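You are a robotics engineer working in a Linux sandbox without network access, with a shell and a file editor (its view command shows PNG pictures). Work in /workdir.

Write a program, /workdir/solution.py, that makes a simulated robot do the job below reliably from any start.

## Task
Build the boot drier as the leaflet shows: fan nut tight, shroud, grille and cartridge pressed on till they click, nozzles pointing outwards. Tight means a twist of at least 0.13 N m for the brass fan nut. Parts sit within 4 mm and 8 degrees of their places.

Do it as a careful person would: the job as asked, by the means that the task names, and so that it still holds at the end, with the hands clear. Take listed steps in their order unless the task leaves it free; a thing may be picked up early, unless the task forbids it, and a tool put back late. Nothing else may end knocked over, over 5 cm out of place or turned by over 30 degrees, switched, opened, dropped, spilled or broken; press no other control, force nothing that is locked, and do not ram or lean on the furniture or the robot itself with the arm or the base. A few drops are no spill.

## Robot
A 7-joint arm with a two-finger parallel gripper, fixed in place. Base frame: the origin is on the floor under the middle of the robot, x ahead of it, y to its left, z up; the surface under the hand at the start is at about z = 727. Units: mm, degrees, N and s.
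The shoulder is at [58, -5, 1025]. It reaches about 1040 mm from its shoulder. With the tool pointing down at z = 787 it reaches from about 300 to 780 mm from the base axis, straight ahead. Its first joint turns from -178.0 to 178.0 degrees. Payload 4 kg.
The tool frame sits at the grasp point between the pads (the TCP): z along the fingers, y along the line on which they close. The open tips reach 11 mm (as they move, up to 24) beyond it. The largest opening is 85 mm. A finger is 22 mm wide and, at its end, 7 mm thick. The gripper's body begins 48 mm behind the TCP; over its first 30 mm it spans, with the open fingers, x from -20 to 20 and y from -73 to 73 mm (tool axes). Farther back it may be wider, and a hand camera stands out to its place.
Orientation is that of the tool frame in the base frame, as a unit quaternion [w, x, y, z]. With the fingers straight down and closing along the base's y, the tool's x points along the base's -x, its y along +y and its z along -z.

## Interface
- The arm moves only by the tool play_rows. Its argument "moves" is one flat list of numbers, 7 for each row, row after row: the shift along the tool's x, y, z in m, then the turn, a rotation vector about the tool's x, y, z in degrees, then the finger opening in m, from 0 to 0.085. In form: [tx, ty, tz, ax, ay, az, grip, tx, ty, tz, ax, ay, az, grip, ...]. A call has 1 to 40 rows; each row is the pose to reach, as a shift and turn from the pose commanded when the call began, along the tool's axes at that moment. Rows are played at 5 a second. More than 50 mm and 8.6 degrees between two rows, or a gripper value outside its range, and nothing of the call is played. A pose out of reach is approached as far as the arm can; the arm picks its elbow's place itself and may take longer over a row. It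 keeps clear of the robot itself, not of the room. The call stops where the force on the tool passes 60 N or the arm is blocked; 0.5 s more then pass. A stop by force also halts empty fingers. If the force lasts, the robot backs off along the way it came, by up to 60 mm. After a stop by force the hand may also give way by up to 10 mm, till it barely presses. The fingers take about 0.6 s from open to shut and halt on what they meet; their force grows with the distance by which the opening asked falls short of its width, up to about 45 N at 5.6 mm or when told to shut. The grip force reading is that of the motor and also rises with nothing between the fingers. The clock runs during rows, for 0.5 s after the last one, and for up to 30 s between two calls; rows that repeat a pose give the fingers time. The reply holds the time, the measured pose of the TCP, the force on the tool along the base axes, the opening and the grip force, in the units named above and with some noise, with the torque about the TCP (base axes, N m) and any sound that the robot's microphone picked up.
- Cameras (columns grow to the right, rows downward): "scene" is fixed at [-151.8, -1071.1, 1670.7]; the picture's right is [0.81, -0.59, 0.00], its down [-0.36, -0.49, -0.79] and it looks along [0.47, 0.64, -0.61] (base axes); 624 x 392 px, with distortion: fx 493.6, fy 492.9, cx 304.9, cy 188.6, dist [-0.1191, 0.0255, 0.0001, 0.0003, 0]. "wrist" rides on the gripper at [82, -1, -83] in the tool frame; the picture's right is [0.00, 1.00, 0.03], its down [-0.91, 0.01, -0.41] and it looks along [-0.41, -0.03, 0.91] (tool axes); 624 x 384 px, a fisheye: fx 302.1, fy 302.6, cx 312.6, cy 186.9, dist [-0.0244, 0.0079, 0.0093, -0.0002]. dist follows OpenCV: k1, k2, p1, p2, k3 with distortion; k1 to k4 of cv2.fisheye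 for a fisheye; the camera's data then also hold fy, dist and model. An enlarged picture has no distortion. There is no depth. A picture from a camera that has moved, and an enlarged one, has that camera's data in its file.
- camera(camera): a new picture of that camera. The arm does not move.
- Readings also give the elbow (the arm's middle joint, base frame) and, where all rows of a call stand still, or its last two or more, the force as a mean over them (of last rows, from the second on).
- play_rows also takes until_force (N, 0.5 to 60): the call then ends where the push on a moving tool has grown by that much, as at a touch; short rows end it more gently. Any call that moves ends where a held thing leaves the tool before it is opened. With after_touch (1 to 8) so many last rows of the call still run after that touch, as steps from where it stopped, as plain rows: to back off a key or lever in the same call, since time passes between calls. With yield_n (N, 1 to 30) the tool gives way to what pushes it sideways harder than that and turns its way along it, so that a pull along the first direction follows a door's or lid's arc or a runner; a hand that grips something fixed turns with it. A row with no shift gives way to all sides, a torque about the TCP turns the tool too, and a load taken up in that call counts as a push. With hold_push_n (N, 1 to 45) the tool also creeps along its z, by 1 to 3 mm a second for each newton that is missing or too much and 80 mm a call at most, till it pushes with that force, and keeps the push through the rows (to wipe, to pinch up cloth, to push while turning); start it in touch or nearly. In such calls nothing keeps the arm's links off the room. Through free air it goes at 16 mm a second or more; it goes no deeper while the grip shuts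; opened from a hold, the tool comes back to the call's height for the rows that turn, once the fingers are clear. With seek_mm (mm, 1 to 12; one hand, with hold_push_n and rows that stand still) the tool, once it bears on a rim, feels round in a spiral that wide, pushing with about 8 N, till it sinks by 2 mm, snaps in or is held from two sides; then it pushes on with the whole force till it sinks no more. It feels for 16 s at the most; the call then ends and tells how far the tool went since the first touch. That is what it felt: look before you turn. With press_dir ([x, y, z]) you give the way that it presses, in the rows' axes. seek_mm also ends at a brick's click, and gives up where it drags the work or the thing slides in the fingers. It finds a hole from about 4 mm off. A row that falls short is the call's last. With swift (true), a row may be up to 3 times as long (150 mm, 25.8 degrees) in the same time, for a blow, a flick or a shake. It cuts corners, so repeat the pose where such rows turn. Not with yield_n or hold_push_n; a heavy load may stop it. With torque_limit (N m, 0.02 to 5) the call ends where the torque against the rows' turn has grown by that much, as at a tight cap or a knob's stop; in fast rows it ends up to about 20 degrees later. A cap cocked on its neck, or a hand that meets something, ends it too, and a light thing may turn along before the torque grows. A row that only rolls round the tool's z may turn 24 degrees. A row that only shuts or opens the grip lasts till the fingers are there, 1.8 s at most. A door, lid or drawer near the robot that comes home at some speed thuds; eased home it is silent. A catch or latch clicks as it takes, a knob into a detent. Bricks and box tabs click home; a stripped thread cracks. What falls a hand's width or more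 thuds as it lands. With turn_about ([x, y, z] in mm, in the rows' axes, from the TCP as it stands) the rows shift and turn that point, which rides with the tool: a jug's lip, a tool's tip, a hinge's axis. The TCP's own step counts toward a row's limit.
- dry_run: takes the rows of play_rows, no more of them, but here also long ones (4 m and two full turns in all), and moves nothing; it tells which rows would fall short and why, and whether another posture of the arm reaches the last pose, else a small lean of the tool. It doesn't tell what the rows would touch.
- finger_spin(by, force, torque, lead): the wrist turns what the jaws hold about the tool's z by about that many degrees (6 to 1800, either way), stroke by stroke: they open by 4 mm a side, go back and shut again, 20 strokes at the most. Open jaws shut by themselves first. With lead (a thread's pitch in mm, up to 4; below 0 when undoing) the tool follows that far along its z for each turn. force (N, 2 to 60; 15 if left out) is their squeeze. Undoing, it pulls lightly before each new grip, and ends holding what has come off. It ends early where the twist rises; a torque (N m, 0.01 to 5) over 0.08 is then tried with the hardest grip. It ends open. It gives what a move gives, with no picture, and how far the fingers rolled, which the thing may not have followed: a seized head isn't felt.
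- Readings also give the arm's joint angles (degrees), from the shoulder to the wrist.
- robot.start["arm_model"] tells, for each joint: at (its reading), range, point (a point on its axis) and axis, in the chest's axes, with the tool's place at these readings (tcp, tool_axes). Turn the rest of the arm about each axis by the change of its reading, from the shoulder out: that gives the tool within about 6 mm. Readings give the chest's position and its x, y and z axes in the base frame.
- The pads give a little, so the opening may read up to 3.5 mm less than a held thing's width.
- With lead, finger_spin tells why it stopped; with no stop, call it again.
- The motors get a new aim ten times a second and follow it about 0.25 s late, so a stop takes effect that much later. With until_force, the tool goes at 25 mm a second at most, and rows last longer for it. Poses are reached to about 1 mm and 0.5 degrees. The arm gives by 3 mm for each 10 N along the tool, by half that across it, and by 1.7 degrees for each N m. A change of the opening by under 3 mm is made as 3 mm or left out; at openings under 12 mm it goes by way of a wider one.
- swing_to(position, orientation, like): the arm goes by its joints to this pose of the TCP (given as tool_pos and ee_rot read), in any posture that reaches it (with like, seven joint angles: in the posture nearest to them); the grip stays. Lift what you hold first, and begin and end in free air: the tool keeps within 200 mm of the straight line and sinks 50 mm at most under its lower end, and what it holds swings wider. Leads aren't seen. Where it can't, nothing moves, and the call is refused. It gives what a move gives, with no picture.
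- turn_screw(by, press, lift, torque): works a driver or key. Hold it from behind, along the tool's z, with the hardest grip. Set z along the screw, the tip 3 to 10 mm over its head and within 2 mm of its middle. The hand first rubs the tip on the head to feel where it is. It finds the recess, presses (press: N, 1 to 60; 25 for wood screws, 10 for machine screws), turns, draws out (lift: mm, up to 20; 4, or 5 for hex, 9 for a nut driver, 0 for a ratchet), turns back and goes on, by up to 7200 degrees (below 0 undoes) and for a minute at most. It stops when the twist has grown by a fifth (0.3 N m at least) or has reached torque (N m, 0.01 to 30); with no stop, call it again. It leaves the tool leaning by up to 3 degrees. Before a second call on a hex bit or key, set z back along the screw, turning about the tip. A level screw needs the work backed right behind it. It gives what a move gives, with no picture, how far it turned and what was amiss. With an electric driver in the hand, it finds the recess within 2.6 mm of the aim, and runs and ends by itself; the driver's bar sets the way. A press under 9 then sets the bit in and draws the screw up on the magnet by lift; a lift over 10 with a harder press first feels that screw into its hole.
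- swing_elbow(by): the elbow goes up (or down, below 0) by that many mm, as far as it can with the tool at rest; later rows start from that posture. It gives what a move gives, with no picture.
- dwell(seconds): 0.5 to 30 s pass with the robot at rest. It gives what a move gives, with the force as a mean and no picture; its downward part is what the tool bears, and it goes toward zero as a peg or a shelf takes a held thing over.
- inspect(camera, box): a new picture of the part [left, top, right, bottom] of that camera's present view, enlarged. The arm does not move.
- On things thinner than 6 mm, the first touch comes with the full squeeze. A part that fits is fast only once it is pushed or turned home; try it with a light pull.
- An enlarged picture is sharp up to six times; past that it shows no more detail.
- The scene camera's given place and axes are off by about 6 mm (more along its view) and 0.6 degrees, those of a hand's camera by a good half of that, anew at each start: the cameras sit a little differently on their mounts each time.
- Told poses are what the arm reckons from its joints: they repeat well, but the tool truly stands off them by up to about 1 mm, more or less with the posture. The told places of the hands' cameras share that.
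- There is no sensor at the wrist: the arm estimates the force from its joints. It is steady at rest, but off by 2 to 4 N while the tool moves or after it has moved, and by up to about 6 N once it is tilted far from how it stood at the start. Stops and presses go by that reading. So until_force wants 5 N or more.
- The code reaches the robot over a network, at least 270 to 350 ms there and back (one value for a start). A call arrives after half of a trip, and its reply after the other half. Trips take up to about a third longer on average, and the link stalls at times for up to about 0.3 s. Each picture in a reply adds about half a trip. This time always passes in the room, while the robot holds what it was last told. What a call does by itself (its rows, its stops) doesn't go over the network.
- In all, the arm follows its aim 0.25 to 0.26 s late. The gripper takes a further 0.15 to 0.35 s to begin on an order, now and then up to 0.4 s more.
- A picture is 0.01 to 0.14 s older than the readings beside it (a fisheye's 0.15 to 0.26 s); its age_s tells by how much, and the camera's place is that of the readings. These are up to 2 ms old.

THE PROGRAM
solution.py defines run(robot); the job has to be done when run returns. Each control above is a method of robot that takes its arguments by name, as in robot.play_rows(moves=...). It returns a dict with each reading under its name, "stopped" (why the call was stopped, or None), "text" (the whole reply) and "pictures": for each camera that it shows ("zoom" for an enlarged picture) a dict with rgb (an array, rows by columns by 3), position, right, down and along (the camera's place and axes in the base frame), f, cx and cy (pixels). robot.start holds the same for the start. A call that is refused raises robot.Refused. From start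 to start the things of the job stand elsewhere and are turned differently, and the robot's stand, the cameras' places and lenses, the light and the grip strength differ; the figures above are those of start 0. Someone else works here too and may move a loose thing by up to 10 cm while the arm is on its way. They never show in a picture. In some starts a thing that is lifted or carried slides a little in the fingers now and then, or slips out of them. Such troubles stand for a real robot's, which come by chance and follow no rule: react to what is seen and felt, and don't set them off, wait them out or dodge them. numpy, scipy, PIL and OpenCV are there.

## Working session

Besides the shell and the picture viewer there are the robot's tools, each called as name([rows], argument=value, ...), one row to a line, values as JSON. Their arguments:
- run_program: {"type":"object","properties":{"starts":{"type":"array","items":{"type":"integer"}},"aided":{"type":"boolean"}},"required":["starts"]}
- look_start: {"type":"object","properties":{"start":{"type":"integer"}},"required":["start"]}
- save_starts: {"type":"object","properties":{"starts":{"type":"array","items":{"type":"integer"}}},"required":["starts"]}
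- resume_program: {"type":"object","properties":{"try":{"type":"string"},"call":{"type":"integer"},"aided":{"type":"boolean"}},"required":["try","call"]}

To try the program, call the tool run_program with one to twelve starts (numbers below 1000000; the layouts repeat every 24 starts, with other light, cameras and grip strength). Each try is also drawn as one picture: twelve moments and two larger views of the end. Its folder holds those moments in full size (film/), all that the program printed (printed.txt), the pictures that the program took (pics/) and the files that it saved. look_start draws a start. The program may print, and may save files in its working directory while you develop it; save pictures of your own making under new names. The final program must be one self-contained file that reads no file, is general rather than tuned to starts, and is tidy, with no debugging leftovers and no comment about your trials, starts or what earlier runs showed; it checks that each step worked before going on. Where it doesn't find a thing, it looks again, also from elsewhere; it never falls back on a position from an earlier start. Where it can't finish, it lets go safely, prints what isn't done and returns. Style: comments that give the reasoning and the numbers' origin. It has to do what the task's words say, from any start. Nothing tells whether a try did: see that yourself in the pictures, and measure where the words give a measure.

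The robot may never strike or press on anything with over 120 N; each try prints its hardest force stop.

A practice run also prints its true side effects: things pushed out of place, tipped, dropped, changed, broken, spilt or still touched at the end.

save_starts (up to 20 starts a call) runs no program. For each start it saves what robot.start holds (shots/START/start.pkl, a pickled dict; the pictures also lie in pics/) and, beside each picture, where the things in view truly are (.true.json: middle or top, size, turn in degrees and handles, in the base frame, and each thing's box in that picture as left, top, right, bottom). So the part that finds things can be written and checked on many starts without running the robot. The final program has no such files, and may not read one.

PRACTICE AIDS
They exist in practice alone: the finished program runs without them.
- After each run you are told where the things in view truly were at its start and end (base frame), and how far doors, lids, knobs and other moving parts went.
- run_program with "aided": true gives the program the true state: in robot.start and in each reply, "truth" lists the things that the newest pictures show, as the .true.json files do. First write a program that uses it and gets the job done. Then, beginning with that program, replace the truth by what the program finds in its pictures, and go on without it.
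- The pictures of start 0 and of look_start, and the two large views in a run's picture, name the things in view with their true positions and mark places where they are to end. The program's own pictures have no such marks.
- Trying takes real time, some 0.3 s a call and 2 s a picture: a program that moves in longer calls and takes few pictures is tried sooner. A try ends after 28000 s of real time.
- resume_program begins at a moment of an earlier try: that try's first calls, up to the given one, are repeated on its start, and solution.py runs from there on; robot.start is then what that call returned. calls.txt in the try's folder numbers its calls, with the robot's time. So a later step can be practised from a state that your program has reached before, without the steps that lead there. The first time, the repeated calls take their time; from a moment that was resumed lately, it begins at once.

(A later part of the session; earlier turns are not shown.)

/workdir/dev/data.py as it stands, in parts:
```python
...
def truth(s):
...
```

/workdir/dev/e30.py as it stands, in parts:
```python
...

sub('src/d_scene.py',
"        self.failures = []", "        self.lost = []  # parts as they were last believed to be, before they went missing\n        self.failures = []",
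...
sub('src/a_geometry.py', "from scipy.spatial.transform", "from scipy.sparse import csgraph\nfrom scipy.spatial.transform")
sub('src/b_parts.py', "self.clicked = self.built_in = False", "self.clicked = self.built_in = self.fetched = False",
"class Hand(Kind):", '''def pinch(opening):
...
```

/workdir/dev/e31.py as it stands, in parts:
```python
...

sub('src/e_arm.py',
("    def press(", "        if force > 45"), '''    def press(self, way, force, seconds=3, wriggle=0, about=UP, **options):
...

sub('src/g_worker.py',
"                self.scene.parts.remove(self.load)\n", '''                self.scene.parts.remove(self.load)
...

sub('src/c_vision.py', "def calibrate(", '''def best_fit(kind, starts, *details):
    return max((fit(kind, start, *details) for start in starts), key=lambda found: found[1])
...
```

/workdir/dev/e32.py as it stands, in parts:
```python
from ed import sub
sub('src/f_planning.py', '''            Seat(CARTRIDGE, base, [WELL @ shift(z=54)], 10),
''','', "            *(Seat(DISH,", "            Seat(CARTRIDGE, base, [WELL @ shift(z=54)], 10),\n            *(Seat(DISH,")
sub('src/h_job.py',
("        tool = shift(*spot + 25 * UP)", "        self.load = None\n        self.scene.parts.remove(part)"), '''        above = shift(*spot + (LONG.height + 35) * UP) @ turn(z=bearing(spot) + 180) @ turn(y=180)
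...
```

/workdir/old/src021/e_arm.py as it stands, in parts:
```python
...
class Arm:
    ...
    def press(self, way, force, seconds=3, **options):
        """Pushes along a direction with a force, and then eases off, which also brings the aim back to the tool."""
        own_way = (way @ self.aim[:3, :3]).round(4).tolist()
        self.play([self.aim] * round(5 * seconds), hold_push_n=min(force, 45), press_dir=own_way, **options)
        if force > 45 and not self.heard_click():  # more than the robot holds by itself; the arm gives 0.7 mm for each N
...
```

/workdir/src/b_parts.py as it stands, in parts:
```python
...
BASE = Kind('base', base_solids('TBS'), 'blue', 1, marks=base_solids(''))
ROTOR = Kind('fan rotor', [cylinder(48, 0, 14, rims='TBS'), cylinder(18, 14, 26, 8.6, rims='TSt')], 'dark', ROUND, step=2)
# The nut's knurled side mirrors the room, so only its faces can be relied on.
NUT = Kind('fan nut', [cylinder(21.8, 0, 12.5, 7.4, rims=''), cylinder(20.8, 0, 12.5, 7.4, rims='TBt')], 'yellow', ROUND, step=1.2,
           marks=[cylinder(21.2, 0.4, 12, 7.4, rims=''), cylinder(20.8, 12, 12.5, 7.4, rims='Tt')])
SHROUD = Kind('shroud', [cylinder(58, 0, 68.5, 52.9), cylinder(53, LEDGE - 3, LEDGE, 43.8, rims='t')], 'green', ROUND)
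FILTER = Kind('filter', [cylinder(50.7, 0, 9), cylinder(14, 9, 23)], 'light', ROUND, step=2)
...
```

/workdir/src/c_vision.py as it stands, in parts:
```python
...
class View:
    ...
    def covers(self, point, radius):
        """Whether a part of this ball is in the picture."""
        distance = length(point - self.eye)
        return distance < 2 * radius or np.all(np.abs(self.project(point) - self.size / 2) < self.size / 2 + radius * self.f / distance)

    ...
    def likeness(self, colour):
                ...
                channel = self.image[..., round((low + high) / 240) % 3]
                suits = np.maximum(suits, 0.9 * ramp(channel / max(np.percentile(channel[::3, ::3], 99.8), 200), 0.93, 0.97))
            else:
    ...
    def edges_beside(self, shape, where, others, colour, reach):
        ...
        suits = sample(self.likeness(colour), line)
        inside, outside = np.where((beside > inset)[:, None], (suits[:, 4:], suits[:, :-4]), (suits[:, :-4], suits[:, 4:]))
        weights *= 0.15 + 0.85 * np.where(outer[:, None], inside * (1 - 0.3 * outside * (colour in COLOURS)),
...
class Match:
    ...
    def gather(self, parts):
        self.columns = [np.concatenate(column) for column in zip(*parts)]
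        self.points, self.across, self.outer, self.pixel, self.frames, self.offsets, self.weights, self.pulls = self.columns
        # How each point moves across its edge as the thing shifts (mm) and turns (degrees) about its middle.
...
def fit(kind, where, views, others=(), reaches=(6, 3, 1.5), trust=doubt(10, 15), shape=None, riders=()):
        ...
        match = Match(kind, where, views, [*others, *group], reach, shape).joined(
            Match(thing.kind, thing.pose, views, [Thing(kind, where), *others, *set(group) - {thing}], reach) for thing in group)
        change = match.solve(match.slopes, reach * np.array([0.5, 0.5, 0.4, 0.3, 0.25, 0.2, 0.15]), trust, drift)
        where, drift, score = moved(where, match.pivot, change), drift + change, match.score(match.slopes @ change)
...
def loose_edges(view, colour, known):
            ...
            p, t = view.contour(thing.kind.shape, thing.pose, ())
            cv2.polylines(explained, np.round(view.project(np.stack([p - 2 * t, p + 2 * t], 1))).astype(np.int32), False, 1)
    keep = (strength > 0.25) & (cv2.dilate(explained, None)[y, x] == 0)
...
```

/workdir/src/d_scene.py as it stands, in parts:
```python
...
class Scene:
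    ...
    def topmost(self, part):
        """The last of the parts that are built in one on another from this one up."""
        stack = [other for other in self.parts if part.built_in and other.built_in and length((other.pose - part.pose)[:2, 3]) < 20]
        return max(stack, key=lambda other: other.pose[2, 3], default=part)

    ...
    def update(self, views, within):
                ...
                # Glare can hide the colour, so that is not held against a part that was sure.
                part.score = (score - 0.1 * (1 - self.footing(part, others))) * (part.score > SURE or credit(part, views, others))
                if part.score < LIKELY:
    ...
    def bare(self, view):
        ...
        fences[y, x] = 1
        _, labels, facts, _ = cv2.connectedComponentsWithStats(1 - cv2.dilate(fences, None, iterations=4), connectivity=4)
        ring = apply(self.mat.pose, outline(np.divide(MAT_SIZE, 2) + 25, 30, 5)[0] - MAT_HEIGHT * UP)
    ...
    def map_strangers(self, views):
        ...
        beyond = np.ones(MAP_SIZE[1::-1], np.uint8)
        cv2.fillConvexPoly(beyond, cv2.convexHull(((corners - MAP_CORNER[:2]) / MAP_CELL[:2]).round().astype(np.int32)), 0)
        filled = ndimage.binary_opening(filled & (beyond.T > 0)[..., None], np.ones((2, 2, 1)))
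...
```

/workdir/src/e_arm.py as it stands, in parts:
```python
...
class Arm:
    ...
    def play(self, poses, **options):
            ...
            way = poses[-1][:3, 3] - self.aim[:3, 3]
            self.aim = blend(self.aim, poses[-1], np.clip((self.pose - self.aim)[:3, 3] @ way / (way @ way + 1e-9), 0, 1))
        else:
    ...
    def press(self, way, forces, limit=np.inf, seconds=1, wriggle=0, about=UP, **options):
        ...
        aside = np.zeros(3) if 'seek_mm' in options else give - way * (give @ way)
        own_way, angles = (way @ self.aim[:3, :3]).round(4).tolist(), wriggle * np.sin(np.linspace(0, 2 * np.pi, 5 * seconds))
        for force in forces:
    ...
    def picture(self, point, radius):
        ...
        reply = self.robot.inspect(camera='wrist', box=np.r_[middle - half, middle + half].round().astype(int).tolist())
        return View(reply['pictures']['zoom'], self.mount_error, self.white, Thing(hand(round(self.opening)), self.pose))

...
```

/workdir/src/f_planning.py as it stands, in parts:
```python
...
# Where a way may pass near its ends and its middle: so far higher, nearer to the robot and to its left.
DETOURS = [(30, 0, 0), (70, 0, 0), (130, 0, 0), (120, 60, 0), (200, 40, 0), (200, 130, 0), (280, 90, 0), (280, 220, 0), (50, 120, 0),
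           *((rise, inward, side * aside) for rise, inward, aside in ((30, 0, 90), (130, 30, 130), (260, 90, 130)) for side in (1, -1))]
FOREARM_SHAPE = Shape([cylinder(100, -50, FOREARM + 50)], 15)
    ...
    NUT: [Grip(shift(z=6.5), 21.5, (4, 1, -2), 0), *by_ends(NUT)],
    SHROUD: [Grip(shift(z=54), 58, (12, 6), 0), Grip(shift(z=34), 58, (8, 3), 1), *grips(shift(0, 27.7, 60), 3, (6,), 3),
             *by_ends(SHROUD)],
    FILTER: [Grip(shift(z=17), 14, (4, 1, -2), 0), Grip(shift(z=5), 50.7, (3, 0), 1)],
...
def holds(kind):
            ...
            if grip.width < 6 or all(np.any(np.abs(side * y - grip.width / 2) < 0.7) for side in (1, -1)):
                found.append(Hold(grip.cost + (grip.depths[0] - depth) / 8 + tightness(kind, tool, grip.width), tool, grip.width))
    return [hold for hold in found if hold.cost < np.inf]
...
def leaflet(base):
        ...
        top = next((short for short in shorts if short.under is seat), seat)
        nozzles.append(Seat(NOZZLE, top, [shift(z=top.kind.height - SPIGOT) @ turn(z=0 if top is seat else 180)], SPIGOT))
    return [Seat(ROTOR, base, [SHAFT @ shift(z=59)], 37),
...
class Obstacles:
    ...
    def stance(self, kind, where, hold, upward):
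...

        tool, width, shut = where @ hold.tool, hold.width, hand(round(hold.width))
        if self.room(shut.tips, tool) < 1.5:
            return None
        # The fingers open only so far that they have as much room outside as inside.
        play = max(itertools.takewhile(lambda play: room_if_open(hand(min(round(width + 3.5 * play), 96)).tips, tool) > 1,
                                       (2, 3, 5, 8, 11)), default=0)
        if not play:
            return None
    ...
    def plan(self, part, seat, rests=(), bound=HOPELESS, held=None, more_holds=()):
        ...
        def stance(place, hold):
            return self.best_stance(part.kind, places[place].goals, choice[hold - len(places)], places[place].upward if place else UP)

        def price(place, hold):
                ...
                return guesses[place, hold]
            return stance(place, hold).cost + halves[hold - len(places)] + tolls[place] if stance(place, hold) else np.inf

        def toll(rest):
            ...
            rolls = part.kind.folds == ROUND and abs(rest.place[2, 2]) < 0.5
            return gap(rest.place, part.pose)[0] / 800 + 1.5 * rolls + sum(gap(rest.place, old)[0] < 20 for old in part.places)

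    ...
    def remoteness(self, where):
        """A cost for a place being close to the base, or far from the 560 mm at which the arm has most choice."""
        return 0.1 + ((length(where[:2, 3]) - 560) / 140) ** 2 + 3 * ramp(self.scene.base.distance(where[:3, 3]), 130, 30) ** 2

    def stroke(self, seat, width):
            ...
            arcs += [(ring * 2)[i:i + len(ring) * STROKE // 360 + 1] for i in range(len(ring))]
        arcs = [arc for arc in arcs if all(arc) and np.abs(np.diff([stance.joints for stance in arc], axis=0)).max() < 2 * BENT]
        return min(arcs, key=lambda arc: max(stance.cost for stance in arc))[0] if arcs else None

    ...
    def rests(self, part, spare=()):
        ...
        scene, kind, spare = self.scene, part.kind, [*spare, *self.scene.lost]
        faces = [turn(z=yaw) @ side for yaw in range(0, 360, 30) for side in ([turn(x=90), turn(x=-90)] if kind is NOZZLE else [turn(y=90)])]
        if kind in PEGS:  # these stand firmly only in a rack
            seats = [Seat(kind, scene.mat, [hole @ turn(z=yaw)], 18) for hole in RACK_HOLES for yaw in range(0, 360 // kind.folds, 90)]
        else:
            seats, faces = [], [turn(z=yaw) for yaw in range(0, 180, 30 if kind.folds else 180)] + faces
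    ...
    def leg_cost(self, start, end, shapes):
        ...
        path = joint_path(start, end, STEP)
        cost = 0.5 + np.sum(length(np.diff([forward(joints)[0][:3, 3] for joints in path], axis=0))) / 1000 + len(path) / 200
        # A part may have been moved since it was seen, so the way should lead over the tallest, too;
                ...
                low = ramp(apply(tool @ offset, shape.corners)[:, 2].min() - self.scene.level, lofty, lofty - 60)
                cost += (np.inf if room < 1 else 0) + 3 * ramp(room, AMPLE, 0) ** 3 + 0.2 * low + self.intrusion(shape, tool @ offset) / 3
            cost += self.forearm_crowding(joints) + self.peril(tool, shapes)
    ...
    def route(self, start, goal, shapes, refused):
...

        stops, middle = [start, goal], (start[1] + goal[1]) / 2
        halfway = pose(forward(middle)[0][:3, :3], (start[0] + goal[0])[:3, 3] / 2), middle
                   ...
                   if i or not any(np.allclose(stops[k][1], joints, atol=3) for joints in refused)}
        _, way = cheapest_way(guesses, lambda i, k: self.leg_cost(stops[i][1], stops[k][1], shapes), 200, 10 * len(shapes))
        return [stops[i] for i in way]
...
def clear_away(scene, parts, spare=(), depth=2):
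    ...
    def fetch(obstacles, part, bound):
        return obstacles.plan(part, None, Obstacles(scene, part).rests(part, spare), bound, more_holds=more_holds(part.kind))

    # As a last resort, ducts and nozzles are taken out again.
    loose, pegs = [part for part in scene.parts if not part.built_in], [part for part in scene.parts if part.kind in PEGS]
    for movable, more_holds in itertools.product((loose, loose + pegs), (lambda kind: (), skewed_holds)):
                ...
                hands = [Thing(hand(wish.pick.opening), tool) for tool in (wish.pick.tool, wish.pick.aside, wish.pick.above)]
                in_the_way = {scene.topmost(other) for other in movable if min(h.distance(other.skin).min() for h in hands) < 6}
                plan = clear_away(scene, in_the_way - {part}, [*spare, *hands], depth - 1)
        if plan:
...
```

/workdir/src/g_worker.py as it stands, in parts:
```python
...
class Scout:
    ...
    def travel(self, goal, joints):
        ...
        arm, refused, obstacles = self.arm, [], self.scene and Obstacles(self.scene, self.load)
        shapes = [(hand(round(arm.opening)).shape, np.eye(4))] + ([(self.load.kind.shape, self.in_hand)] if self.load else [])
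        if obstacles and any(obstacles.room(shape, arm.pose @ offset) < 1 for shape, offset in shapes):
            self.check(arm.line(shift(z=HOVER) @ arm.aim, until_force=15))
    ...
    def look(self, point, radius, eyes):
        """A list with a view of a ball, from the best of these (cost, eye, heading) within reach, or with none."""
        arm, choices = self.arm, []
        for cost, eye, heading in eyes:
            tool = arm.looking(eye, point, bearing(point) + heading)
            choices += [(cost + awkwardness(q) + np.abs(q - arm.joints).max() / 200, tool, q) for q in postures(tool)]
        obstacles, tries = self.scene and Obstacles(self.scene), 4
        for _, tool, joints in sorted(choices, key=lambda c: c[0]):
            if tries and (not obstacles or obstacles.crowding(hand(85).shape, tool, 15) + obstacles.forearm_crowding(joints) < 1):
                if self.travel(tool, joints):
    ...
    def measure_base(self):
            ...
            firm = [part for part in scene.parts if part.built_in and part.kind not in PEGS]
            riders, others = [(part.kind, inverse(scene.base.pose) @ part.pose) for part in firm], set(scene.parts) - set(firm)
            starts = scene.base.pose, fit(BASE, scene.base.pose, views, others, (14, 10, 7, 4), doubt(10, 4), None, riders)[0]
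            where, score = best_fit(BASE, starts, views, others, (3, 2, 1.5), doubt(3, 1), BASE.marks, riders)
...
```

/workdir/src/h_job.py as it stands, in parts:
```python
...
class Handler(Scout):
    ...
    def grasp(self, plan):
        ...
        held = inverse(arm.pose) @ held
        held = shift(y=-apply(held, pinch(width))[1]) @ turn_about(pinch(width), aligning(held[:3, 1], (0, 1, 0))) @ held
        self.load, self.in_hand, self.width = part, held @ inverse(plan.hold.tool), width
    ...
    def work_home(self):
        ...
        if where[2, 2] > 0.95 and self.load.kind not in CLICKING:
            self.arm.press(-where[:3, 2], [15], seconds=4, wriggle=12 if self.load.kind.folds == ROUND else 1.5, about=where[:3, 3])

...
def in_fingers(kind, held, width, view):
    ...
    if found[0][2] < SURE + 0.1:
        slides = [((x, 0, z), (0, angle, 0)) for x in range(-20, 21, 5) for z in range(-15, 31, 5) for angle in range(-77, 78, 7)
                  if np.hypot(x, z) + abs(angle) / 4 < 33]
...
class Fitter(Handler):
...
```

```bash
cd /workdir && cat > dev/tt.py <<'EOF'
import sys; sys.path.insert(0,'dev')
from ed import sub
sub('src/b_parts.py',
 "rims='TSt')], 'dark', ROUND, step=2)", "rims='TSt')],\n             'dark', ROUND, step=2)",
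 "rims='TBt')], 'yellow', ROUND, step=1.2,\n", "rims='TBt')],\n           'yellow', ROUND, step=1.2,\n")
sub('src/c_vision.py',
 "        distance = length(point - self.eye)\n        return distance < 2 * radius or np.all(np.abs(self.project(point) - self.size / 2) < self.size / 2 + radius * self.f / distance)",
 "        distance, off_middle = length(point - self.eye), np.abs(self.project(point) - self.size / 2)\n        return distance < 2 * radius or np.all(off_middle < self.size / 2 + radius * self.f / distance)",
 "                suits = np.maximum(suits, 0.9 * ramp(channel / max(np.percentile(channel[::3, ::3], 99.8), 200), 0.93, 0.97))",
 "                ceiling = max(np.percentile(channel[::3, ::3], 99.8), 200)\n                suits = np.maximum(suits, 0.9 * ramp(channel / ceiling, 0.93, 0.97))",
 "        inside, outside = np.where((beside > inset)[:, None], (suits[:, 4:], suits[:, :-4]), (suits[:, :-4], suits[:, 4:]))",
 "        sides = suits[:, 4:], suits[:, :-4]\n        inside, outside = np.where((beside > inset)[:, None], sides, sides[::-1])",
 "        self.points, self.across, self.outer, self.pixel, self.frames, self.offsets, self.weights, self.pulls = self.columns",
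 "        self.points, self.across, self.outer, self.pixel, self.frames = self.columns[:5]\n        self.offsets, self.weights, self.pulls = self.columns[5:]",
 "*set(group) - {thing}], reach) for thing in group)", "*set(group) - {thing}], reach)\n            for thing in group)",
 "            cv2.polylines(explained, np.round(view.project(np.stack([p - 2 * t, p + 2 * t], 1))).astype(np.int32), False, 1)",
 "            dashes = view.project(np.stack([p - 2 * t, p + 2 * t], 1))\n            cv2.polylines(explained, np.round(dashes).astype(np.int32), False, 1)")
sub('src/d_scene.py',
 "        stack = [other for other in self.parts if part.built_in", "        stack = [other for other in self.parts\n                 if part.built_in",
 "                part.score = (score - 0.1 * (1 - self.footing(part, others))) * (part.score > SURE or credit(part, views, others))",
 "                colouring = part.score > SURE or credit(part, views, others)\n                part.score = (score - 0.1 * (1 - self.footing(part, others))) * colouring",
 "        _, labels, facts, _ = cv2.connectedComponentsWithStats(1 - cv2.dilate(fences, None, iterations=4), connectivity=4)",
 "        fields = 1 - cv2.dilate(fences, None, iterations=4)\n        _, labels, facts, _ = cv2.connectedComponentsWithStats(fields, connectivity=4)",
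 "        cv2.fillConvexPoly(beyond, cv2.convexHull(((corners - MAP_CORNER[:2]) / MAP_CELL[:2]).round().astype(np.int32)), 0)",
 "        cells = ((corners - MAP_CORNER[:2]) / MAP_CELL[:2]).round().astype(np.int32)\n        cv2.fillConvexPoly(beyond, cv2.convexHull(cells), 0)")
sub('src/e_arm.py',
 "            self.aim = blend(self.aim, poses[-1], np.clip((self.pose - self.aim)[:3, 3] @ way / (way @ way + 1e-9), 0, 1))",
 "            share = np.clip((self.pose - self.aim)[:3, 3] @ way / (way @ way + 1e-9), 0, 1)\n            self.aim = blend(self.aim, poses[-1], share)",
 "        own_way, angles = (way @ self.aim[:3, :3]).round(4).tolist(), wriggle * np.sin(np.linspace(0, 2 * np.pi, 5 * seconds))",
 "        own_way = (way @ self.aim[:3, :3]).round(4).tolist()\n        angles = wriggle * np.sin(np.linspace(0, 2 * np.pi, 5 * seconds))",
 "        return View(reply['pictures']['zoom'], self.mount_error, self.white, Thing(hand(round(self.opening)), self.pose))",
 "        gripper = Thing(hand(round(self.opening)), self.pose)\n        return View(reply['pictures']['zoom'], self.mount_error, self.white, gripper)")
sub('src/f_planning.py',
 "(120, 60, 0), (200, 40, 0), (200, 130, 0),", "(120, 60, 0),\n           (200, 40, 0), (200, 130, 0),",
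 "(8, 3), 1), *grips(shift(0, 27.7, 60), 3, (6,), 3),\n             *by_ends(SHROUD)],", "(8, 3), 1),\n             *grips(shift(0, 27.7, 60), 3, (6,), 3), *by_ends(SHROUD)],",
 "                found.append(Hold(grip.cost + (grip.depths[0] - depth) / 8 + tightness(kind, tool, grip.width), tool, grip.width))",
 "                cost = grip.cost + (grip.depths[0] - depth) / 8 + tightness(kind, tool, grip.width)\n                found.append(Hold(cost, tool, grip.width))",
 "        nozzles.append(Seat(NOZZLE, top, [shift(z=top.kind.height - SPIGOT) @ turn(z=0 if top is seat else 180)], SPIGOT))",
 "        outwards = turn(z=0 if top is seat else 180)\n        nozzles.append(Seat(NOZZLE, top, [shift(z=top.kind.height - SPIGOT) @ outwards], SPIGOT))",
 ("        play = max(itertools.takewhile(", "        if not play:"),
 "        play = max(itertools.takewhile(can_open_by, (2, 3, 5, 8, 11)), default=0)\n",
 "        # The fingers open only so far that they have as much room outside as inside.\n", "",
 "        tool, width, shut = where @ hold.tool",
 "        def can_open_by(play):\n            # The fingers open only so far that they have as much room outside as inside.\n            return room_if_open(hand(min(round(width + 3.5 * play), 96)).tips, tool) > 1\n\n        tool, width, shut = where @ hold.tool",
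 "            return self.best_stance(part.kind, places[place].goals, choice[hold - len(places)], places[place].upward if place else UP)",
 "            upward = places[place].upward if place else UP\n            return self.best_stance(part.kind, places[place].goals, choice[hold - len(places)], upward)",
 "            return stance(place, hold).cost + halves[hold - len(places)] + tolls[place] if stance(place, hold) else np.inf",
 "            found = stance(place, hold)\n            return found.cost + halves[hold - len(places)] + tolls[place] if found else np.inf",
 "            return gap(rest.place, part.pose)[0] / 800 + 1.5 * rolls + sum(gap(rest.place, old)[0] < 20 for old in part.places)",
 "            used = sum(gap(rest.place, old)[0] < 20 for old in part.places)\n            return gap(rest.place, part.pose)[0] / 800 + 1.5 * rolls + used",
 "        return 0.1 + ((length(where[:2, 3]) - 560) / 140) ** 2 + 3 * ramp(self.scene.base.distance(where[:3, 3]), 130, 30) ** 2",
 "        close = ramp(self.scene.base.distance(where[:3, 3]), 130, 30)\n        return 0.1 + ((length(where[:2, 3]) - 560) / 140) ** 2 + 3 * close ** 2",
 "        arcs = [arc for arc in arcs if all(arc)", "        arcs = [arc for arc in arcs\n                if all(arc)",
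 "        faces = [turn(z=yaw) @ side for yaw in range(0, 360, 30) for side in ([turn(x=90), turn(x=-90)] if kind is NOZZLE else [turn(y=90)])]",
 "        sides = [turn(x=90), turn(x=-90)] if kind is NOZZLE else [turn(y=90)]\n        faces = [turn(z=yaw) @ side for yaw in range(0, 360, 30) for side in sides]",
 "], 18) for hole in RACK_HOLES for yaw", "], 18)\n                     for hole in RACK_HOLES for yaw",
 "        cost = 0.5 + np.sum(length(np.diff([forward(joints)[0][:3, 3] for joints in path], axis=0))) / 1000 + len(path) / 200",
 "        way = np.sum(length(np.diff([forward(joints)[0][:3, 3] for joints in path], axis=0)))\n        cost = 0.5 + way / 1000 + len(path) / 200",
 "                cost += (np.inf if room < 1 else 0) + 3 * ramp(room, AMPLE, 0) ** 3 + 0.2 * low + self.intrusion(shape, tool @ offset) / 3",
 "                narrow = np.inf if room < 1 else 3 * ramp(room, AMPLE, 0) ** 3\n                cost += narrow + 0.2 * low + self.intrusion(shape, tool @ offset) / 3",
 "        _, way = cheapest_way(guesses, lambda i, k: self.leg_cost(stops[i][1], stops[k][1], shapes), 200, 10 * len(shapes))",
 "        _, way = cheapest_way(guesses, price, 200, 10 * len(shapes))",
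 "        stops, middle = [start, goal]",
 "        def price(i, k):\n            return self.leg_cost(stops[i][1], stops[k][1], shapes)\n\n        stops, middle = [start, goal]",
 "        return obstacles.plan(part, None, Obstacles(scene, part).rests(part, spare), bound, more_holds=more_holds(part.kind))",
 "        rests = Obstacles(scene, part).rests(part, spare)\n        return obstacles.plan(part, None, rests, bound, more_holds=more_holds(part.kind))",
 "    loose, pegs = [part for part in scene.parts if not part.built_in], [part for part in scene.parts if part.kind in PEGS]",
 "    pegs = [part for part in scene.parts if part.kind in PEGS]\n    loose = [part for part in scene.parts if not part.built_in]",
 "                in_the_way = {scene.topmost(other) for other in movable if min(", "                in_the_way = {scene.topmost(other) for other in movable\n                              if min(")
sub('src/g_worker.py',
 "np.eye(4))] + ([(self.load.kind.shape, self.in_hand)] if self.load else [])", "np.eye(4))]\n        shapes += [(self.load.kind.shape, self.in_hand)] if self.load else []",
 "        obstacles, tries = self.scene and Obstacles(self.scene), 4\n", "        obstacles, tries = self.scene and Obstacles(self.scene), 4\n",
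 "            if tries and (not obstacles or obstacles.crowding(hand(85).shape, tool, 15) + obstacles.forearm_crowding(joints) < 1):",
 "            if tries and (not obstacles or roomy(tool, joints)):",
 "        arm, choices = self.arm, []\n",
 "        def roomy(tool, joints):\n            return obstacles.crowding(hand(85).shape, tool, 15) + obstacles.forearm_crowding(joints) < 1\n\n        arm, choices = self.arm, []\n",
 "            riders, others = [(part.kind, inverse(scene.base.pose) @ part.pose) for part in firm], set(scene.parts) - set(firm)",
 "            riders = [(part.kind, inverse(scene.base.pose) @ part.pose) for part in firm]\n            others = set(scene.parts) - set(firm)",
 "            starts = scene.base.pose, fit(BASE, scene.base.pose, views, others, (14, 10, 7, 4), doubt(10, 4), None, riders)[0]",
 "            rough, _ = fit(BASE, scene.base.pose, views, others, (14, 10, 7, 4), doubt(10, 4), None, riders)\n            starts = scene.base.pose, rough")
sub('src/h_job.py',
 "        held = shift(y=-apply(held, pinch(width))[1]) @ turn_about(pinch(width), aligning(held[:3, 1], (0, 1, 0))) @ held",
 "        squaring = turn_about(pinch(width), aligning(held[:3, 1], (0, 1, 0)))\n        held = shift(y=-apply(held, pinch(width))[1]) @ squaring @ held",
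 "            self.arm.press(-where[:3, 2], [15], seconds=4, wriggle=12 if self.load.kind.folds == ROUND else 1.5, about=where[:3, 3])",
 "            play = 12 if self.load.kind.folds == ROUND else 1.5\n            self.arm.press(-where[:3, 2], [15], seconds=4, wriggle=play, about=where[:3, 3])",
 "for z in range(-15, 31, 5) for angle in range(-77, 78, 7)\n                  if np.hypot", "for z in range(-15, 31, 5)\n                  for angle in range(-77, 78, 7) if np.hypot",
 "            stopped = arm.play([turned(angle) @ start for angle in np.linspace(0, STROKE, 13)[1:]], torque_limit=0.3)['stopped']",
 "            stopped = arm.play(arc, torque_limit=0.3)['stopped']",
 "        start = self.come_down(stance, self.scene.base, nut.middle) @ stance.tool\n",
 "        start = self.come_down(stance, self.scene.base, nut.middle) @ stance.tool\n        arc = [turned(angle) @ start for angle in np.linspace(0, STROKE, 13)[1:]]\n",
 "            if (stopped or done > (THREAD - 1) * 360) and any(",
 "            nearly_down = done > (THREAD - 1) * 360\n            if (stopped or nearly_down) and any(",
 "            hold = shift(z=part.kind.height + seat.depth + 3) @ turn(y=180 + lean) @ shift(min(lean, 10), 0, -finger_reach(opening))",
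 "            corner = shift(min(lean, 10), 0, -finger_reach(opening))\n            hold = shift(z=part.kind.height + seat.depth + 3) @ turn(y=180 + lean) @ corner",
 "        if self.scene and not any(self.hover((430, y, self.scene.level + z)) for z in (440, 390) for y in (0, 200, -200)):",
 "        places = itertools.product((440, 390), (0, 200, -200))\n        if self.scene and not any(self.hover((430, y, self.scene.level + z)) for z, y in places):")
EOF
python dev/tt.py && python dev/wrap.py w && ./final.sh && awk 'length>120' solution.py && python - <<'EOF'
import ast, difflib
def norm(p):
    t = ast.parse(open(p).read())
    for n in ast.walk(t):
        if isinstance(n,(ast.Module,ast.FunctionDef,ast.ClassDef)) and ast.get_docstring(n): n.body = n.body[1:] or [ast.Pass()]
    return ast.unparse(t).split('\n')
for l in difflib.unified_diff(norm('/workdir/old/final_a.py'), norm('/workdir/solution.py'), n=0, lineterm=''):
    if not l.startswith('@@'): print(l[0], l[1:].strip()[:190])
EOF
```

```text
        matches = [Match(t.kind, t.pose, views, scene.things(t), reach, t.kind.shape if reach > 6 else t.kind.marks)
                   for t in things]

            where = min((where @ turn_about(rack.shape.middle, (0, 0, yaw)) for yaw in (0, 180)),
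                        key=lambda T: gap(T, base.pose)[0])

    levers = np.array([(forward(joints + step)[0] - forward(joints)[0])[:3, 3] / np.radians(0.1)
                       for step in 0.1 * np.eye(7)[:4]])

    q1, q2 = np.degrees([np.arctan2(ahead * elbow[:, 1], ahead * elbow[:, 0]),
                         ahead * np.arccos(elbow[:, 2] / UPPER_ARM)])

        self.play([shift(*aside * (LIGHT - pushed) * min(i / 4, 1)) @ self.aim for i in range(1, 13)],
                  hold_push_n=LIGHT, press_dir=own_way)

            reply = self.read(self.robot.swing_to(position=goal[:3, 3].tolist(), orientation=[w, x, y, z],
                                                  like=joints.tolist()))

           *((rise, inward, side * aside) for rise, inward, aside in ((30, 0, 90), (130, 30, 130), (260, 90, 130))
             for side in (1, -1))]

             *(grip for y in (-6, 6) for z in (27, 31, 34)
               for grip in grips(shift(0, y, z) @ turn(z=90), 32, (6, 2, -1), 0.5)),

            if best or any(room_if_open(hand(opening).shape, blend(tool, aside, share)) < 1.5
                           for share in (0.15, 0.3, 0.6, 1)):

            costs += [awkwardness(postures(tool)).min(initial=np.inf) if cost < np.inf else 0
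                      for tool, cost in zip(tools, costs)]

                if all(things.room(kind.shape, shift(z=seat.depth + height) @ seat.place) > 4
                       for height in (5, 25, 45))]

                hands = [Thing(hand(wish.pick.opening), tool)
                         for tool in (wish.pick.tool, wish.pick.aside, wish.pick.above)]

                 apply(shift(*point) @ turn(z=bearing(point) + side + aside) @ turn(y=lean - steeper),
                       (200 + radius + farther) * UP),

        for places in ([(630, -200), (630, 20), (630, 240)], [(500, 450), (760, 0), (500, -450)],
                       [(450, -150), (450, 150)]):

                where, score = fit(support.kind, support.pose, [view], others, reaches, standing(support),
                                   support.kind.marks)

2386 solution.py
- --
+ ++
- distance = length(point - self.eye)
- return distance < 2 * radius or np.all(np.abs(self.project(point) - self.size / 2) < self.size / 2 + radius * self.f / distance)
+ distance, off_middle = (length(point - self.eye), np.abs(self.project(point) - self.size / 2))
+ return distance < 2 * radius or np.all(off_middle < self.size / 2 + radius * self.f / distance)
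- suits = np.maximum(suits, 0.9 * ramp(channel / max(np.percentile(channel[::3, ::3], 99.8), 200), 0.93, 0.97))
+ ceiling = max(np.percentile(channel[::3, ::3], 99.8), 200)
+ suits = np.maximum(suits, 0.9 * ramp(channel / ceiling, 0.93, 0.97))
- inside, outside = np.where((beside > inset)[:, None], (suits[:, 4:], suits[:, :-4]), (suits[:, :-4], suits[:, 4:]))
+ sides = (suits[:, 4:], suits[:, :-4])
+ inside, outside = np.where((beside > inset)[:, None], sides, sides[::-1])
- self.points, self.across, self.outer, self.pixel, self.frames, self.offsets, self.weights, self.pulls = self.columns
+ self.points, self.across, self.outer, self.pixel, self.frames = self.columns[:5]
+ self.offsets, self.weights, self.pulls = self.columns[5:]
- cv2.polylines(explained, np.round(view.project(np.stack([p - 2 * t, p + 2 * t], 1))).astype(np.int32), False, 1)
+ dashes = view.project(np.stack([p - 2 * t, p + 2 * t], 1))
+ cv2.polylines(explained, np.round(dashes).astype(np.int32), False, 1)
- part.score = (score - 0.1 * (1 - self.footing(part, others))) * (part.score > SURE or credit(part, views, others))
+ colouring = part.score > SURE or credit(part, views, others)
+ part.score = (score - 0.1 * (1 - self.footing(part, others))) * colouring
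- _, labels, facts, _ = cv2.connectedComponentsWithStats(1 - cv2.dilate(fences, None, iterations=4), connectivity=4)
+ fields = 1 - cv2.dilate(fences, None, iterations=4)
+ _, labels, facts, _ = cv2.connectedComponentsWithStats(fields, connectivity=4)
- cv2.fillConvexPoly(beyond, cv2.convexHull(((corners - MAP_CORNER[:2]) / MAP_CELL[:2]).round().astype(np.int32)), 0)
+ cells = ((corners - MAP_CORNER[:2]) / MAP_CELL[:2]).round().astype(np.int32)
+ cv2.fillConvexPoly(beyond, cv2.convexHull(cells), 0)
- self.aim = blend(self.aim, poses[-1], np.clip((self.pose - self.aim)[:3, 3] @ way / (way @ way + 1e-09), 0, 1))
+ share = np.clip((self.pose - self.aim)[:3, 3] @ way / (way @ way + 1e-09), 0, 1)
+ self.aim = blend(self.aim, poses[-1], share)
- own_way, angles = ((way @ self.aim[:3, :3]).round(4).tolist(), wriggle * np.sin(np.linspace(0, 2 * np.pi, 5 * seconds)))
+ own_way = (way @ self.aim[:3, :3]).round(4).tolist()
+ angles = wriggle * np.sin(np.linspace(0, 2 * np.pi, 5 * seconds))
- return View(reply['pictures']['zoom'], self.mount_error, self.white, Thing(hand(round(self.opening)), self.pose))
+ gripper = Thing(hand(round(self.opening)), self.pose)
+ return View(reply['pictures']['zoom'], self.mount_error, self.white, gripper)
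- found.append(Hold(grip.cost + (grip.depths[0] - depth) / 8 + tightness(kind, tool, grip.width), tool, grip.width))
+ cost = grip.cost + (grip.depths[0] - depth) / 8 + tightness(kind, tool, grip.width)
+ found.append(Hold(cost, tool, grip.width))
- nozzles.append(Seat(NOZZLE, top, [shift(z=top.kind.height - SPIGOT) @ turn(z=0 if top is seat else 180)], SPIGOT))
+ outwards = turn(z=0 if top is seat else 180)
+ nozzles.append(Seat(NOZZLE, top, [shift(z=top.kind.height - SPIGOT) @ outwards], SPIGOT))
+ 
+ def can_open_by(play):
+ return room_if_open(hand(min(round(width + 3.5 * play), 96)).tips, tool) > 1
- play = max(itertools.takewhile(lambda play: room_if_open(hand(min(round(width + 3.5 * play), 96)).tips, tool) > 1, (2, 3, 5, 8, 11)), default=0)
+ play = max(itertools.takewhile(can_open_by, (2, 3, 5, 8, 11)), default=0)
- return self.best_stance(part.kind, places[place].goals, choice[hold - len(places)], places[place].upward if place else UP)
+ upward = places[place].upward if place else UP
+ return self.best_stance(part.kind, places[place].goals, choice[hold - len(places)], upward)
- return stance(place, hold).cost + halves[hold - len(places)] + tolls[place] if stance(place, hold) else np.inf
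+ found = stance(place, hold)
+ return found.cost + halves[hold - len(places)] + tolls[place] if found else np.inf
- return gap(rest.place, part.pose)[0] / 800 + 1.5 * rolls + sum((gap(rest.place, old)[0] < 20 for old in part.places))
+ used = sum((gap(rest.place, old)[0] < 20 for old in part.places))
+ return gap(rest.place, part.pose)[0] / 800 + 1.5 * rolls + used
- return 0.1 + ((length(where[:2, 3]) - 560) / 140) ** 2 + 3 * ramp(self.scene.base.distance(where[:3, 3]), 130, 30) ** 2
+ close = ramp(self.scene.base.distance(where[:3, 3]), 130, 30)
+ return 0.1 + ((length(where[:2, 3]) - 560) / 140) ** 2 + 3 * close ** 2
- faces = [turn(z=yaw) @ side for yaw in range(0, 360, 30) for side in ([turn(x=90), turn(x=-90)] if kind is NOZZLE else [turn(y=90)])]
+ sides = [turn(x=90), turn(x=-90)] if kind is NOZZLE else [turn(y=90)]
+ faces = [turn(z=yaw) @ side for yaw in range(0, 360, 30) for side in sides]
- cost = 0.5 + np.sum(length(np.diff([forward(joints)[0][:3, 3] for joints in path], axis=0))) / 1000 + len(path) / 200
+ way = np.sum(length(np.diff([forward(joints)[0][:3, 3] for joints in path], axis=0)))
+ cost = 0.5 + way / 1000 + len(path) / 200
- cost += (np.inf if room < 1 else 0) + 3 * ramp(room, AMPLE, 0) ** 3 + 0.2 * low + self.intrusion(shape, tool @ offset) / 3
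+ narrow = np.inf if room < 1 else 3 * ramp(room, AMPLE, 0) ** 3
+ cost += narrow + 0.2 * low + self.intrusion(shape, tool @ offset) / 3
+ 
+ def price(i, k):
+ return self.leg_cost(stops[i][1], stops[k][1], shapes)
- _, way = cheapest_way(guesses, lambda i, k: self.leg_cost(stops[i][1], stops[k][1], shapes), 200, 10 * len(shapes))
+ _, way = cheapest_way(guesses, price, 200, 10 * len(shapes))
- return obstacles.plan(part, None, Obstacles(scene, part).rests(part, spare), bound, more_holds=more_holds(part.kind))
- loose, pegs = ([part for part in scene.parts if not part.built_in], [part for part in scene.parts if part.kind in PEGS])
+ rests = Obstacles(scene, part).rests(part, spare)
+ return obstacles.plan(part, None, rests, bound, more_holds=more_holds(part.kind))
+ pegs = [part for part in scene.parts if part.kind in PEGS]
+ loose = [part for part in scene.parts if not part.built_in]
- shapes = [(hand(round(arm.opening)).shape, np.eye(4))] + ([(self.load.kind.shape, self.in_hand)] if self.load else [])
+ shapes = [(hand(round(arm.opening)).shape, np.eye(4))]
+ shapes += [(self.load.kind.shape, self.in_hand)] if self.load else []
+ 
+ def roomy(tool, joints):
+ return obstacles.crowding(hand(85).shape, tool, 15) + obstacles.forearm_crowding(joints) < 1
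- if tries and (not obstacles or obstacles.crowding(hand(85).shape, tool, 15) + obstacles.forearm_crowding(joints) < 1):
+ if tries and (not obstacles or roomy(tool, joints)):
- riders, others = ([(part.kind, inverse(scene.base.pose) @ part.pose) for part in firm], set(scene.parts) - set(firm))
- starts = (scene.base.pose, fit(BASE, scene.base.pose, views, others, (14, 10, 7, 4), doubt(10, 4), None, riders)[0])
+ riders = [(part.kind, inverse(scene.base.pose) @ part.pose) for part in firm]
+ others = set(scene.parts) - set(firm)
+ rough, _ = fit(BASE, scene.base.pose, views, others, (14, 10, 7, 4), doubt(10, 4), None, riders)
+ starts = (scene.base.pose, rough)
- held = shift(y=-apply(held, pinch(width))[1]) @ turn_about(pinch(width), aligning(held[:3, 1], (0, 1, 0))) @ held
+ squaring = turn_about(pinch(width), aligning(held[:3, 1], (0, 1, 0)))
+ held = shift(y=-apply(held, pinch(width))[1]) @ squaring @ held
- self.arm.press(-where[:3, 2], [15], seconds=4, wriggle=12 if self.load.kind.folds == ROUND else 1.5, about=where[:3, 3])
+ play = 12 if self.load.kind.folds == ROUND else 1.5
+ self.arm.press(-where[:3, 2], [15], seconds=4, wriggle=play, about=where[:3, 3])
+ arc = [turned(angle) @ start for angle in np.linspace(0, STROKE, 13)[1:]]
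- stopped = arm.play([turned(angle) @ start for angle in np.linspace(0, STROKE, 13)[1:]], torque_limit=0.3)['stopped']
+ stopped = arm.play(arc, torque_limit=0.3)['stopped']
- if (stopped or done > (THREAD - 1) * 360) and any((self.twist(turned(angle)) > TIGHT for angle in (1.2, 2.4))):
+ nearly_down = done > (THREAD - 1) * 360
+ if (stopped or nearly_down) and any((self.twist(turned(angle)) > TIGHT for angle in (1.2, 2.4))):
- hold = shift(z=part.kind.height + seat.depth + 3) @ turn(y=180 + lean) @ shift(min(lean, 10), 0, -finger_reach(opening))
+ corner = shift(min(lean, 10), 0, -finger_reach(opening))
+ hold = shift(z=part.kind.height + seat.depth + 3) @ turn(y=180 + lean) @ corner
- if self.scene and (not any((self.hover((430, y, self.scene.level + z)) for z in (440, 390) for y in (0, 200, -200)))):
+ places = itertools.product((440, 390), (0, 200, -200))
+ if self.scene and (not any((self.hover((430, y, self.scene.level + z)) for z, y in places))):
```

```bash
cd /workdir && OMP_NUM_THREADS=1 timeout 550 python dev/surv.py src 028_start150 2>&1 | tail -8 | cut -c1-400; df -h /workdir | tail -1; sed -n 1,14p solution.py; tail -22 solution.py
```

```text
028_start150 57s cartridge 0.45 -fan nut +fan nut 0.67
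/dev/vda        252G   18G   65G  22% /
"""Builds the boot drier in the leaflet's order: fan rotor, fan nut, shroud, filter, grille, cartridge,
four drip dishes, four long ducts, two short ducts, and four nozzles that point outwards.

The hand camera surveys the table, and every part is found by matching its model's outline in several
views. For each empty seat a planner picks a part, a grip and a clear way, with a rest and a new grip
where the part lies badly. Over the seat, one picture measures both the held part and the seat. After
each step the result is checked by sight, touch or sound; after trouble the place is looked at afresh.
"""
import collections
import copy
import functools
import itertools

import cv2
            if not self.empty_seats():
                break

    def withdraw(self):
        for _ in range(6):
            if self.load:
                self.set_down()
        # The drier is 290 mm tall; the hand ends well above that, and nearer to the robot.
        places = itertools.product((440, 390), (0, 200, -200))
        if self.scene and not any(self.hover((430, y, self.scene.level + z)) for z, y in places):
            raise Trouble('there is no clear way for the arm')


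def run(robot):
    fitter = Fitter(robot)
    for stage in (fitter.build, lambda: fitter.persist(fitter.withdraw, 5)):
        try:
            stage()
        except Trouble as trouble:
            print(f'Giving up: {trouble}')
    left = [seat.kind.name for seat in fitter.empty_seats()] if fitter.seats else ['everything']
    print(f'Not fitted: {", ".join(left)}.' if left else 'The boot drier is built.')
```

```bash
cd /workdir && cat dev/routes.py | head -40; cat dev/lib.py | head -60
```

```text
import sys
import lib
from lib import *
src=sys.argv[1]
if src!='src':
    for f in sorted(glob.glob('/workdir/%s/*.py'%src)): exec(compile(open(f).read(),f,'exec'),lib.__dict__)
    lib.KINDS={k.name:k for k in (lib.MAT,lib.BASE,*lib.PARTS)}
from lib import *
P=sum((pickle.load(open('/tmp/plans%d.pkl'%i,'rb')) for i in (0,1)),[]); out=[]
for f,i,cost,tool,width,pick,place,sup in eval('P[%s]'%sys.argv[3]):
    sc=load_state(f); part=sc.parts[i]; pick=Stance(*pick); place=Stance(*place); ob=Obstacles(sc,part)
    shapes=[(hand(round(width)).shape,np.eye(4)),(part.kind.shape,inverse(tool))]
    a,b=[(s.above,nearest_posture(s.above,s.joints)) for s in (pick,place)]
    t=time.time(); st=ob.route(a,b,shapes,[]); t=time.time()-t
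    if t>6: print(f,part.kind.name,round(cost,1),'%.0fs'%t,flush=True)
    if src!='src': st=[a]+st
    if len(st)<2: print('NOWAY',f); out.append((f,part.kind.name,1,1,0,0,0,t,0,0)); continue
    Q=[a[1]]+[q for u,v in itertools.pairwise(st) for q in joint_path(u[1],v[1],2)]; T=[forward(q)[0] for q in Q]
    C=np.array([apply(inverse(sc.mat.pose)@x@shapes[1][1],part.kind.shape.corners) for x in T]); m=C.mean(1); h=C[:,:,2].min(1)
    mg=np.minimum(592-abs(m[:,0]),255+m[:,1]); pl=np.exp(np.minimum(-mg/np.maximum(.7*h,30),0)); ds=np.r_[0,length(np.diff(m,axis=0))]+1e-3
    room=min(ob.room(s,x@o) for x in T for s,o in shapes); intr=max(ob.intrusion(s,x@o) for x in T for s,o in shapes)
    out.append((f,part.kind.name,pl@ds/ds.sum(),pl.max(),h.max(),ds.sum(),room,t,intr,len(st)))
pickle.dump(out,open(sys.argv[2],'wb'))
A=np.array([o[2:] for o in out]); print('peril maxperil hmax len room time intr stops'); print(A.mean(0).round(3).tolist()); print(np.percentile(A,[1,5,50,90,95,99],axis=0))
import sys,glob,time,pickle
sys.path.insert(0,'/workdir/dev')
for _f in sorted(glob.glob('/workdir/src/*.py')): exec(compile(open(_f).read(),_f,'exec'))
from show import montage,lab
import data
np.set_printoptions(precision=2,suppress=True,linewidth=170)
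def draw(v,things,k=2,occl=True):
    im=cv2.resize(v.rgb,None,fx=k,fy=k,interpolation=cv2.INTER_CUBIC)
    for t in things:
        p,_=v.contour(t.kind.shape,t.pose,[o for o in things if o is not t] if occl else ())
        for u in v.project(p): cv2.circle(im,tuple(np.round((u*k+(k-1)/2)*8).astype(int).tolist()),7,(255,0,0) if t.kind.colour!='orange' else (0,0,255),-1,cv2.LINE_AA,3)
    return im
def old_views(s):
    L=data.log(s); vs=[View(l[3],np.eye(4),np.ones(3),Thing(hand(85),l[1])) for l in L]
    px=np.vstack([v.image[::8,::8].reshape(-1,3) for v in vs[:5]]); px=px[(px.max(1)<240)&(px.min(1)>25)]
    w=np.median(px/px.mean(1,keepdims=True),0)
    for v in vs: v.white=w
    return vs
NAMES={'base':'boot drier base','drip dish':'grey drip dish','long duct':'long white duct','short duct':'short yellow duct','nozzle':'orange nozzle','fan rotor':'black fan rotor'}
def desc(kind,T): return '%s yaw %.1f tilt %.1f'%(apply(T,kind.shape.middle).round(1),np.degrees(np.arctan2(T[1,0],T[0,0])),angle_between(T[:3,2],UP))
def new_views(s):
    d='/workdir/runs/011_start%d/'%s; L=pickle.load(open(d+'log.pkl','rb')); vs={}
    for l in L: vs.setdefault(l[0],[]).append(View(l[2],np.eye(4),np.ones(3),Thing(hand(85),l[1])))
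    px=np.vstack([v.image[::8,::8].reshape(-1,3) for v in vs['first']]); px=px[(px.max(1)<240)&(px.min(1)>25)]
    w=np.median(px/px.mean(1,keepdims=True),0); B,M=pickle.load(open(d+'first.pkl','rb')); A=sum(vs.values(),[])
    for v in A: v.white=w
    b=Thing(BASE,B); err,sc=calibrate(b,vs['cal'],np.eye(4))
    for v in A: v.frame=v.told@err
    M,ms=fit(MAT,M,vs['survey'],[b],(15,10,6,3,2),doubt(10,(.05,.05,10)))
    return vs,Scene(Thing(MAT,M),b),pickle.load(open(d+'truth.pkl','rb')),(err,sc,ms)
KINDS={k.name:k for k in (MAT,BASE,ROTOR,NUT,SHROUD,FILTER,CARTRIDGE,GRILLE,DISH,LONG,SHORT,NOZZLE)}
def crops(vs,p,things,r=60,n=3,size=300):
    vs=sorted(vs,key=lambda v:length(v.project(p)-v.size/2))[:n]; out=[]
    for v in vs:
        h=r*v.f/length(p-v.eye); k=max(1,round(size/2/h)); im=draw(v,things,k); c=v.project(p)*k
        out.append(cv2.resize(cv2.getRectSubPix(im,(int(2*h*k),)*2,tuple(c.tolist())),(size,size),interpolation=cv2.INTER_AREA))
    return out+[np.zeros((size,size,3),np.uint8)]*(n-len(out))
def load_scene(f):
    L,S=pickle.load(open(f,'rb')); T=[Thing(KINDS[n],p,.7) for n,p in L]; sc=Scene(*T[:2]); sc.parts=T[2:]; sc.strangers=S; return sc
def topdown(sc,vs,k=2.5):
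    X,Y=np.meshgrid(np.arange(1250,0,-k),np.arange(900,-900,-k),indexing='ij'); P=np.stack([X,Y,0*X+sc.level],-1); im=np.zeros(X.shape+(3,),np.uint8); best=np.full(X.shape,312.)
    for v in vs:
        at=v.project(P); d=np.abs(at-312).max(-1); m=d<best; im[m]=sample(v.rgb,at)[m]; best[m]=d[m]
    for z,c in ((0,(255,0,0)),(4,(255,255,0)),(8,(0,255,255))):
        F=ndimage.map_coordinates(sc.strangers[...,z],[X/15,(Y+900)/15],order=1,mode='nearest')<0
        im[F&~ndimage.binary_erosion(F,iterations=1)]=c
    return im
class run_views:
    def __init__(s,d): 
        f=open(glob.glob('/workdir/runs/*%s'%d)[-1]+'/views.pkl','rb'); s.Z=[]; s.c={}
        while f.peek(1): z=pickle.load(f); s.Z+=z if isinstance(z,list) else [z]
    def __len__(s): return len(s.Z)
    def __getitem__(s,i):
        if isinstance(i,slice): return [s[k] for k in range(len(s))[i]]
        if i not in s.c:
            z=s.Z[i]; T=z['told']; v=View(dict(rgb=cv2.imdecode(z['jpg'],1),position=T[:3,3],right=T[:3,0],down=T[:3,1],along=T[:3,2],f=z['f'],cx=z['centre'][0]+.5,cy=z['centre'][1]+.5),np.eye(4),z['white'],Thing(hand(round(z['opening'])),z['tool']))
            v.frame=z['frame']; v.things=[Thing(KINDS[n],p,c) for n,p,c,b in z['things']]; v.z=z
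            for t,x in zip(v.things,z['things']): t.built_in=x[3]
            if len(s.c)>40: s.c.pop(next(iter(s.c)))
            s.c[i]=v
```

```bash
cd /workdir && cat > dev/tt.py <<'EOF'
import runpy, glob, pickle, numpy as np, time
fs=sorted(glob.glob('runs/030_start186/state*.pkl'), key=lambda f:int(f.split('state')[1][:-4]))
for p in ('old/final_a.py','solution.py'):
    G=runpy.run_path(p); K={k.name:k for k in (G['MAT'],G['BASE'],*G['PARTS'])}
    for f in (fs[0],fs[-3]):
        z=pickle.load(open(f,'rb')); T=[G['Thing'](K[n],q,s) for n,q,s,b in z['things']]
        for t,x in zip(T,z['things']): t.built_in=x[3]
        sc=G['Scene'](*T[:2]); sc.parts=T[2:]; sc.strangers=z['strangers'].astype(float)
        seats=G['leaflet'](sc.base)
        for s in seats:
            if s.support:
                for t in sc.parts:
                    if t.built_in and t.kind is s.kind and np.linalg.norm((t.pose-s.place)[:3,3])<12: s.part=t
        pl=G['next_move'](sc,[s for s in seats if not s.part])
        ob=G['Obstacles'](sc,pl.part); shapes=[(G['hand'](round(pl.hold.width)).shape,np.eye(4)),(pl.part.kind.shape,G['inverse'](pl.hold.tool))]
        a,b=[(s.above,G['nearest_posture'](s.above,s.joints)) for s in (pl.pick,pl.place)]
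        st=ob.route(a,b,shapes,[]); c=G['clear_away'](sc,[pl.part])
        print(p,pl.part.kind.name,round(pl.cost,4),len(st),round(sum(s[1].sum() for s in st),3),c and round(c.cost,4))
EOF
OMP_NUM_THREADS=1 python dev/tt.py; python - <<'EOF'
# undefined-name check
import ast, builtins, symtable
src=open('/workdir/solution.py').read(); top=symtable.symtable(src,'s','exec'); G={s.get_name() for s in top.get_symbols() if s.is_assigned() or s.is_imported() or s.is_namespace()}|set(dir(builtins))
used=set()
def walk(t):
    for s in t.get_symbols():
        if s.is_global() and s.is_referenced():
            used.add(s.get_name())
            if s.get_name() not in G: print('undefined',t.get_name(),s.get_name())
        if t.get_type()=='function' and s.is_local() and not s.is_referenced() and s.get_name() not in('_','self') and not s.get_name().startswith('.') and not any(s.get_name() in [x.get_name() for x in c.get_symbols() if x.is_free()] for c in t.get_children()): print('unused',t.get_name(),s.get_name())
    for c in t.get_children(): walk(c)
walk(top); print('unused globals',G-set(dir(builtins))-used)
EOF
```

```text
old/final_a.py fan rotor 1.8938 3 513.228 2.6308
old/final_a.py nozzle 9.4016 3 639.987 3.6988
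solution.py fan rotor 1.8938 3 513.228 2.6308
solution.py nozzle 9.4016 3 639.987 3.6988
unused polygon half
unused polygon corner
unused polygon angles
unused edges sign
unused hull downward
unused hull ring
unused skin ring
unused __init__ step
unused distance points
unused edges_beside clear
unused match_tile near
unused lambda points
unused best_rough kind
unused best_rough views
unused things but
unused loose kind
unused in_holes hole
unused compliance joints
unused postures m
unused joint_path straight
unused press about
unused press pushed
unused press step
unused grips frame
unused grips width
unused grips depths
unused grips cost
unused cheapest_way number
unused stroke hold
unused rests sides
unused route refused
unused route guess
unused lambda kind
unused look cost
unused look_down height
unused look_around side
unused look_around lean
unused look_around heading
unused scan height
unused find_workplace aside
unused in_fingers width
unused globals {'run'}
```

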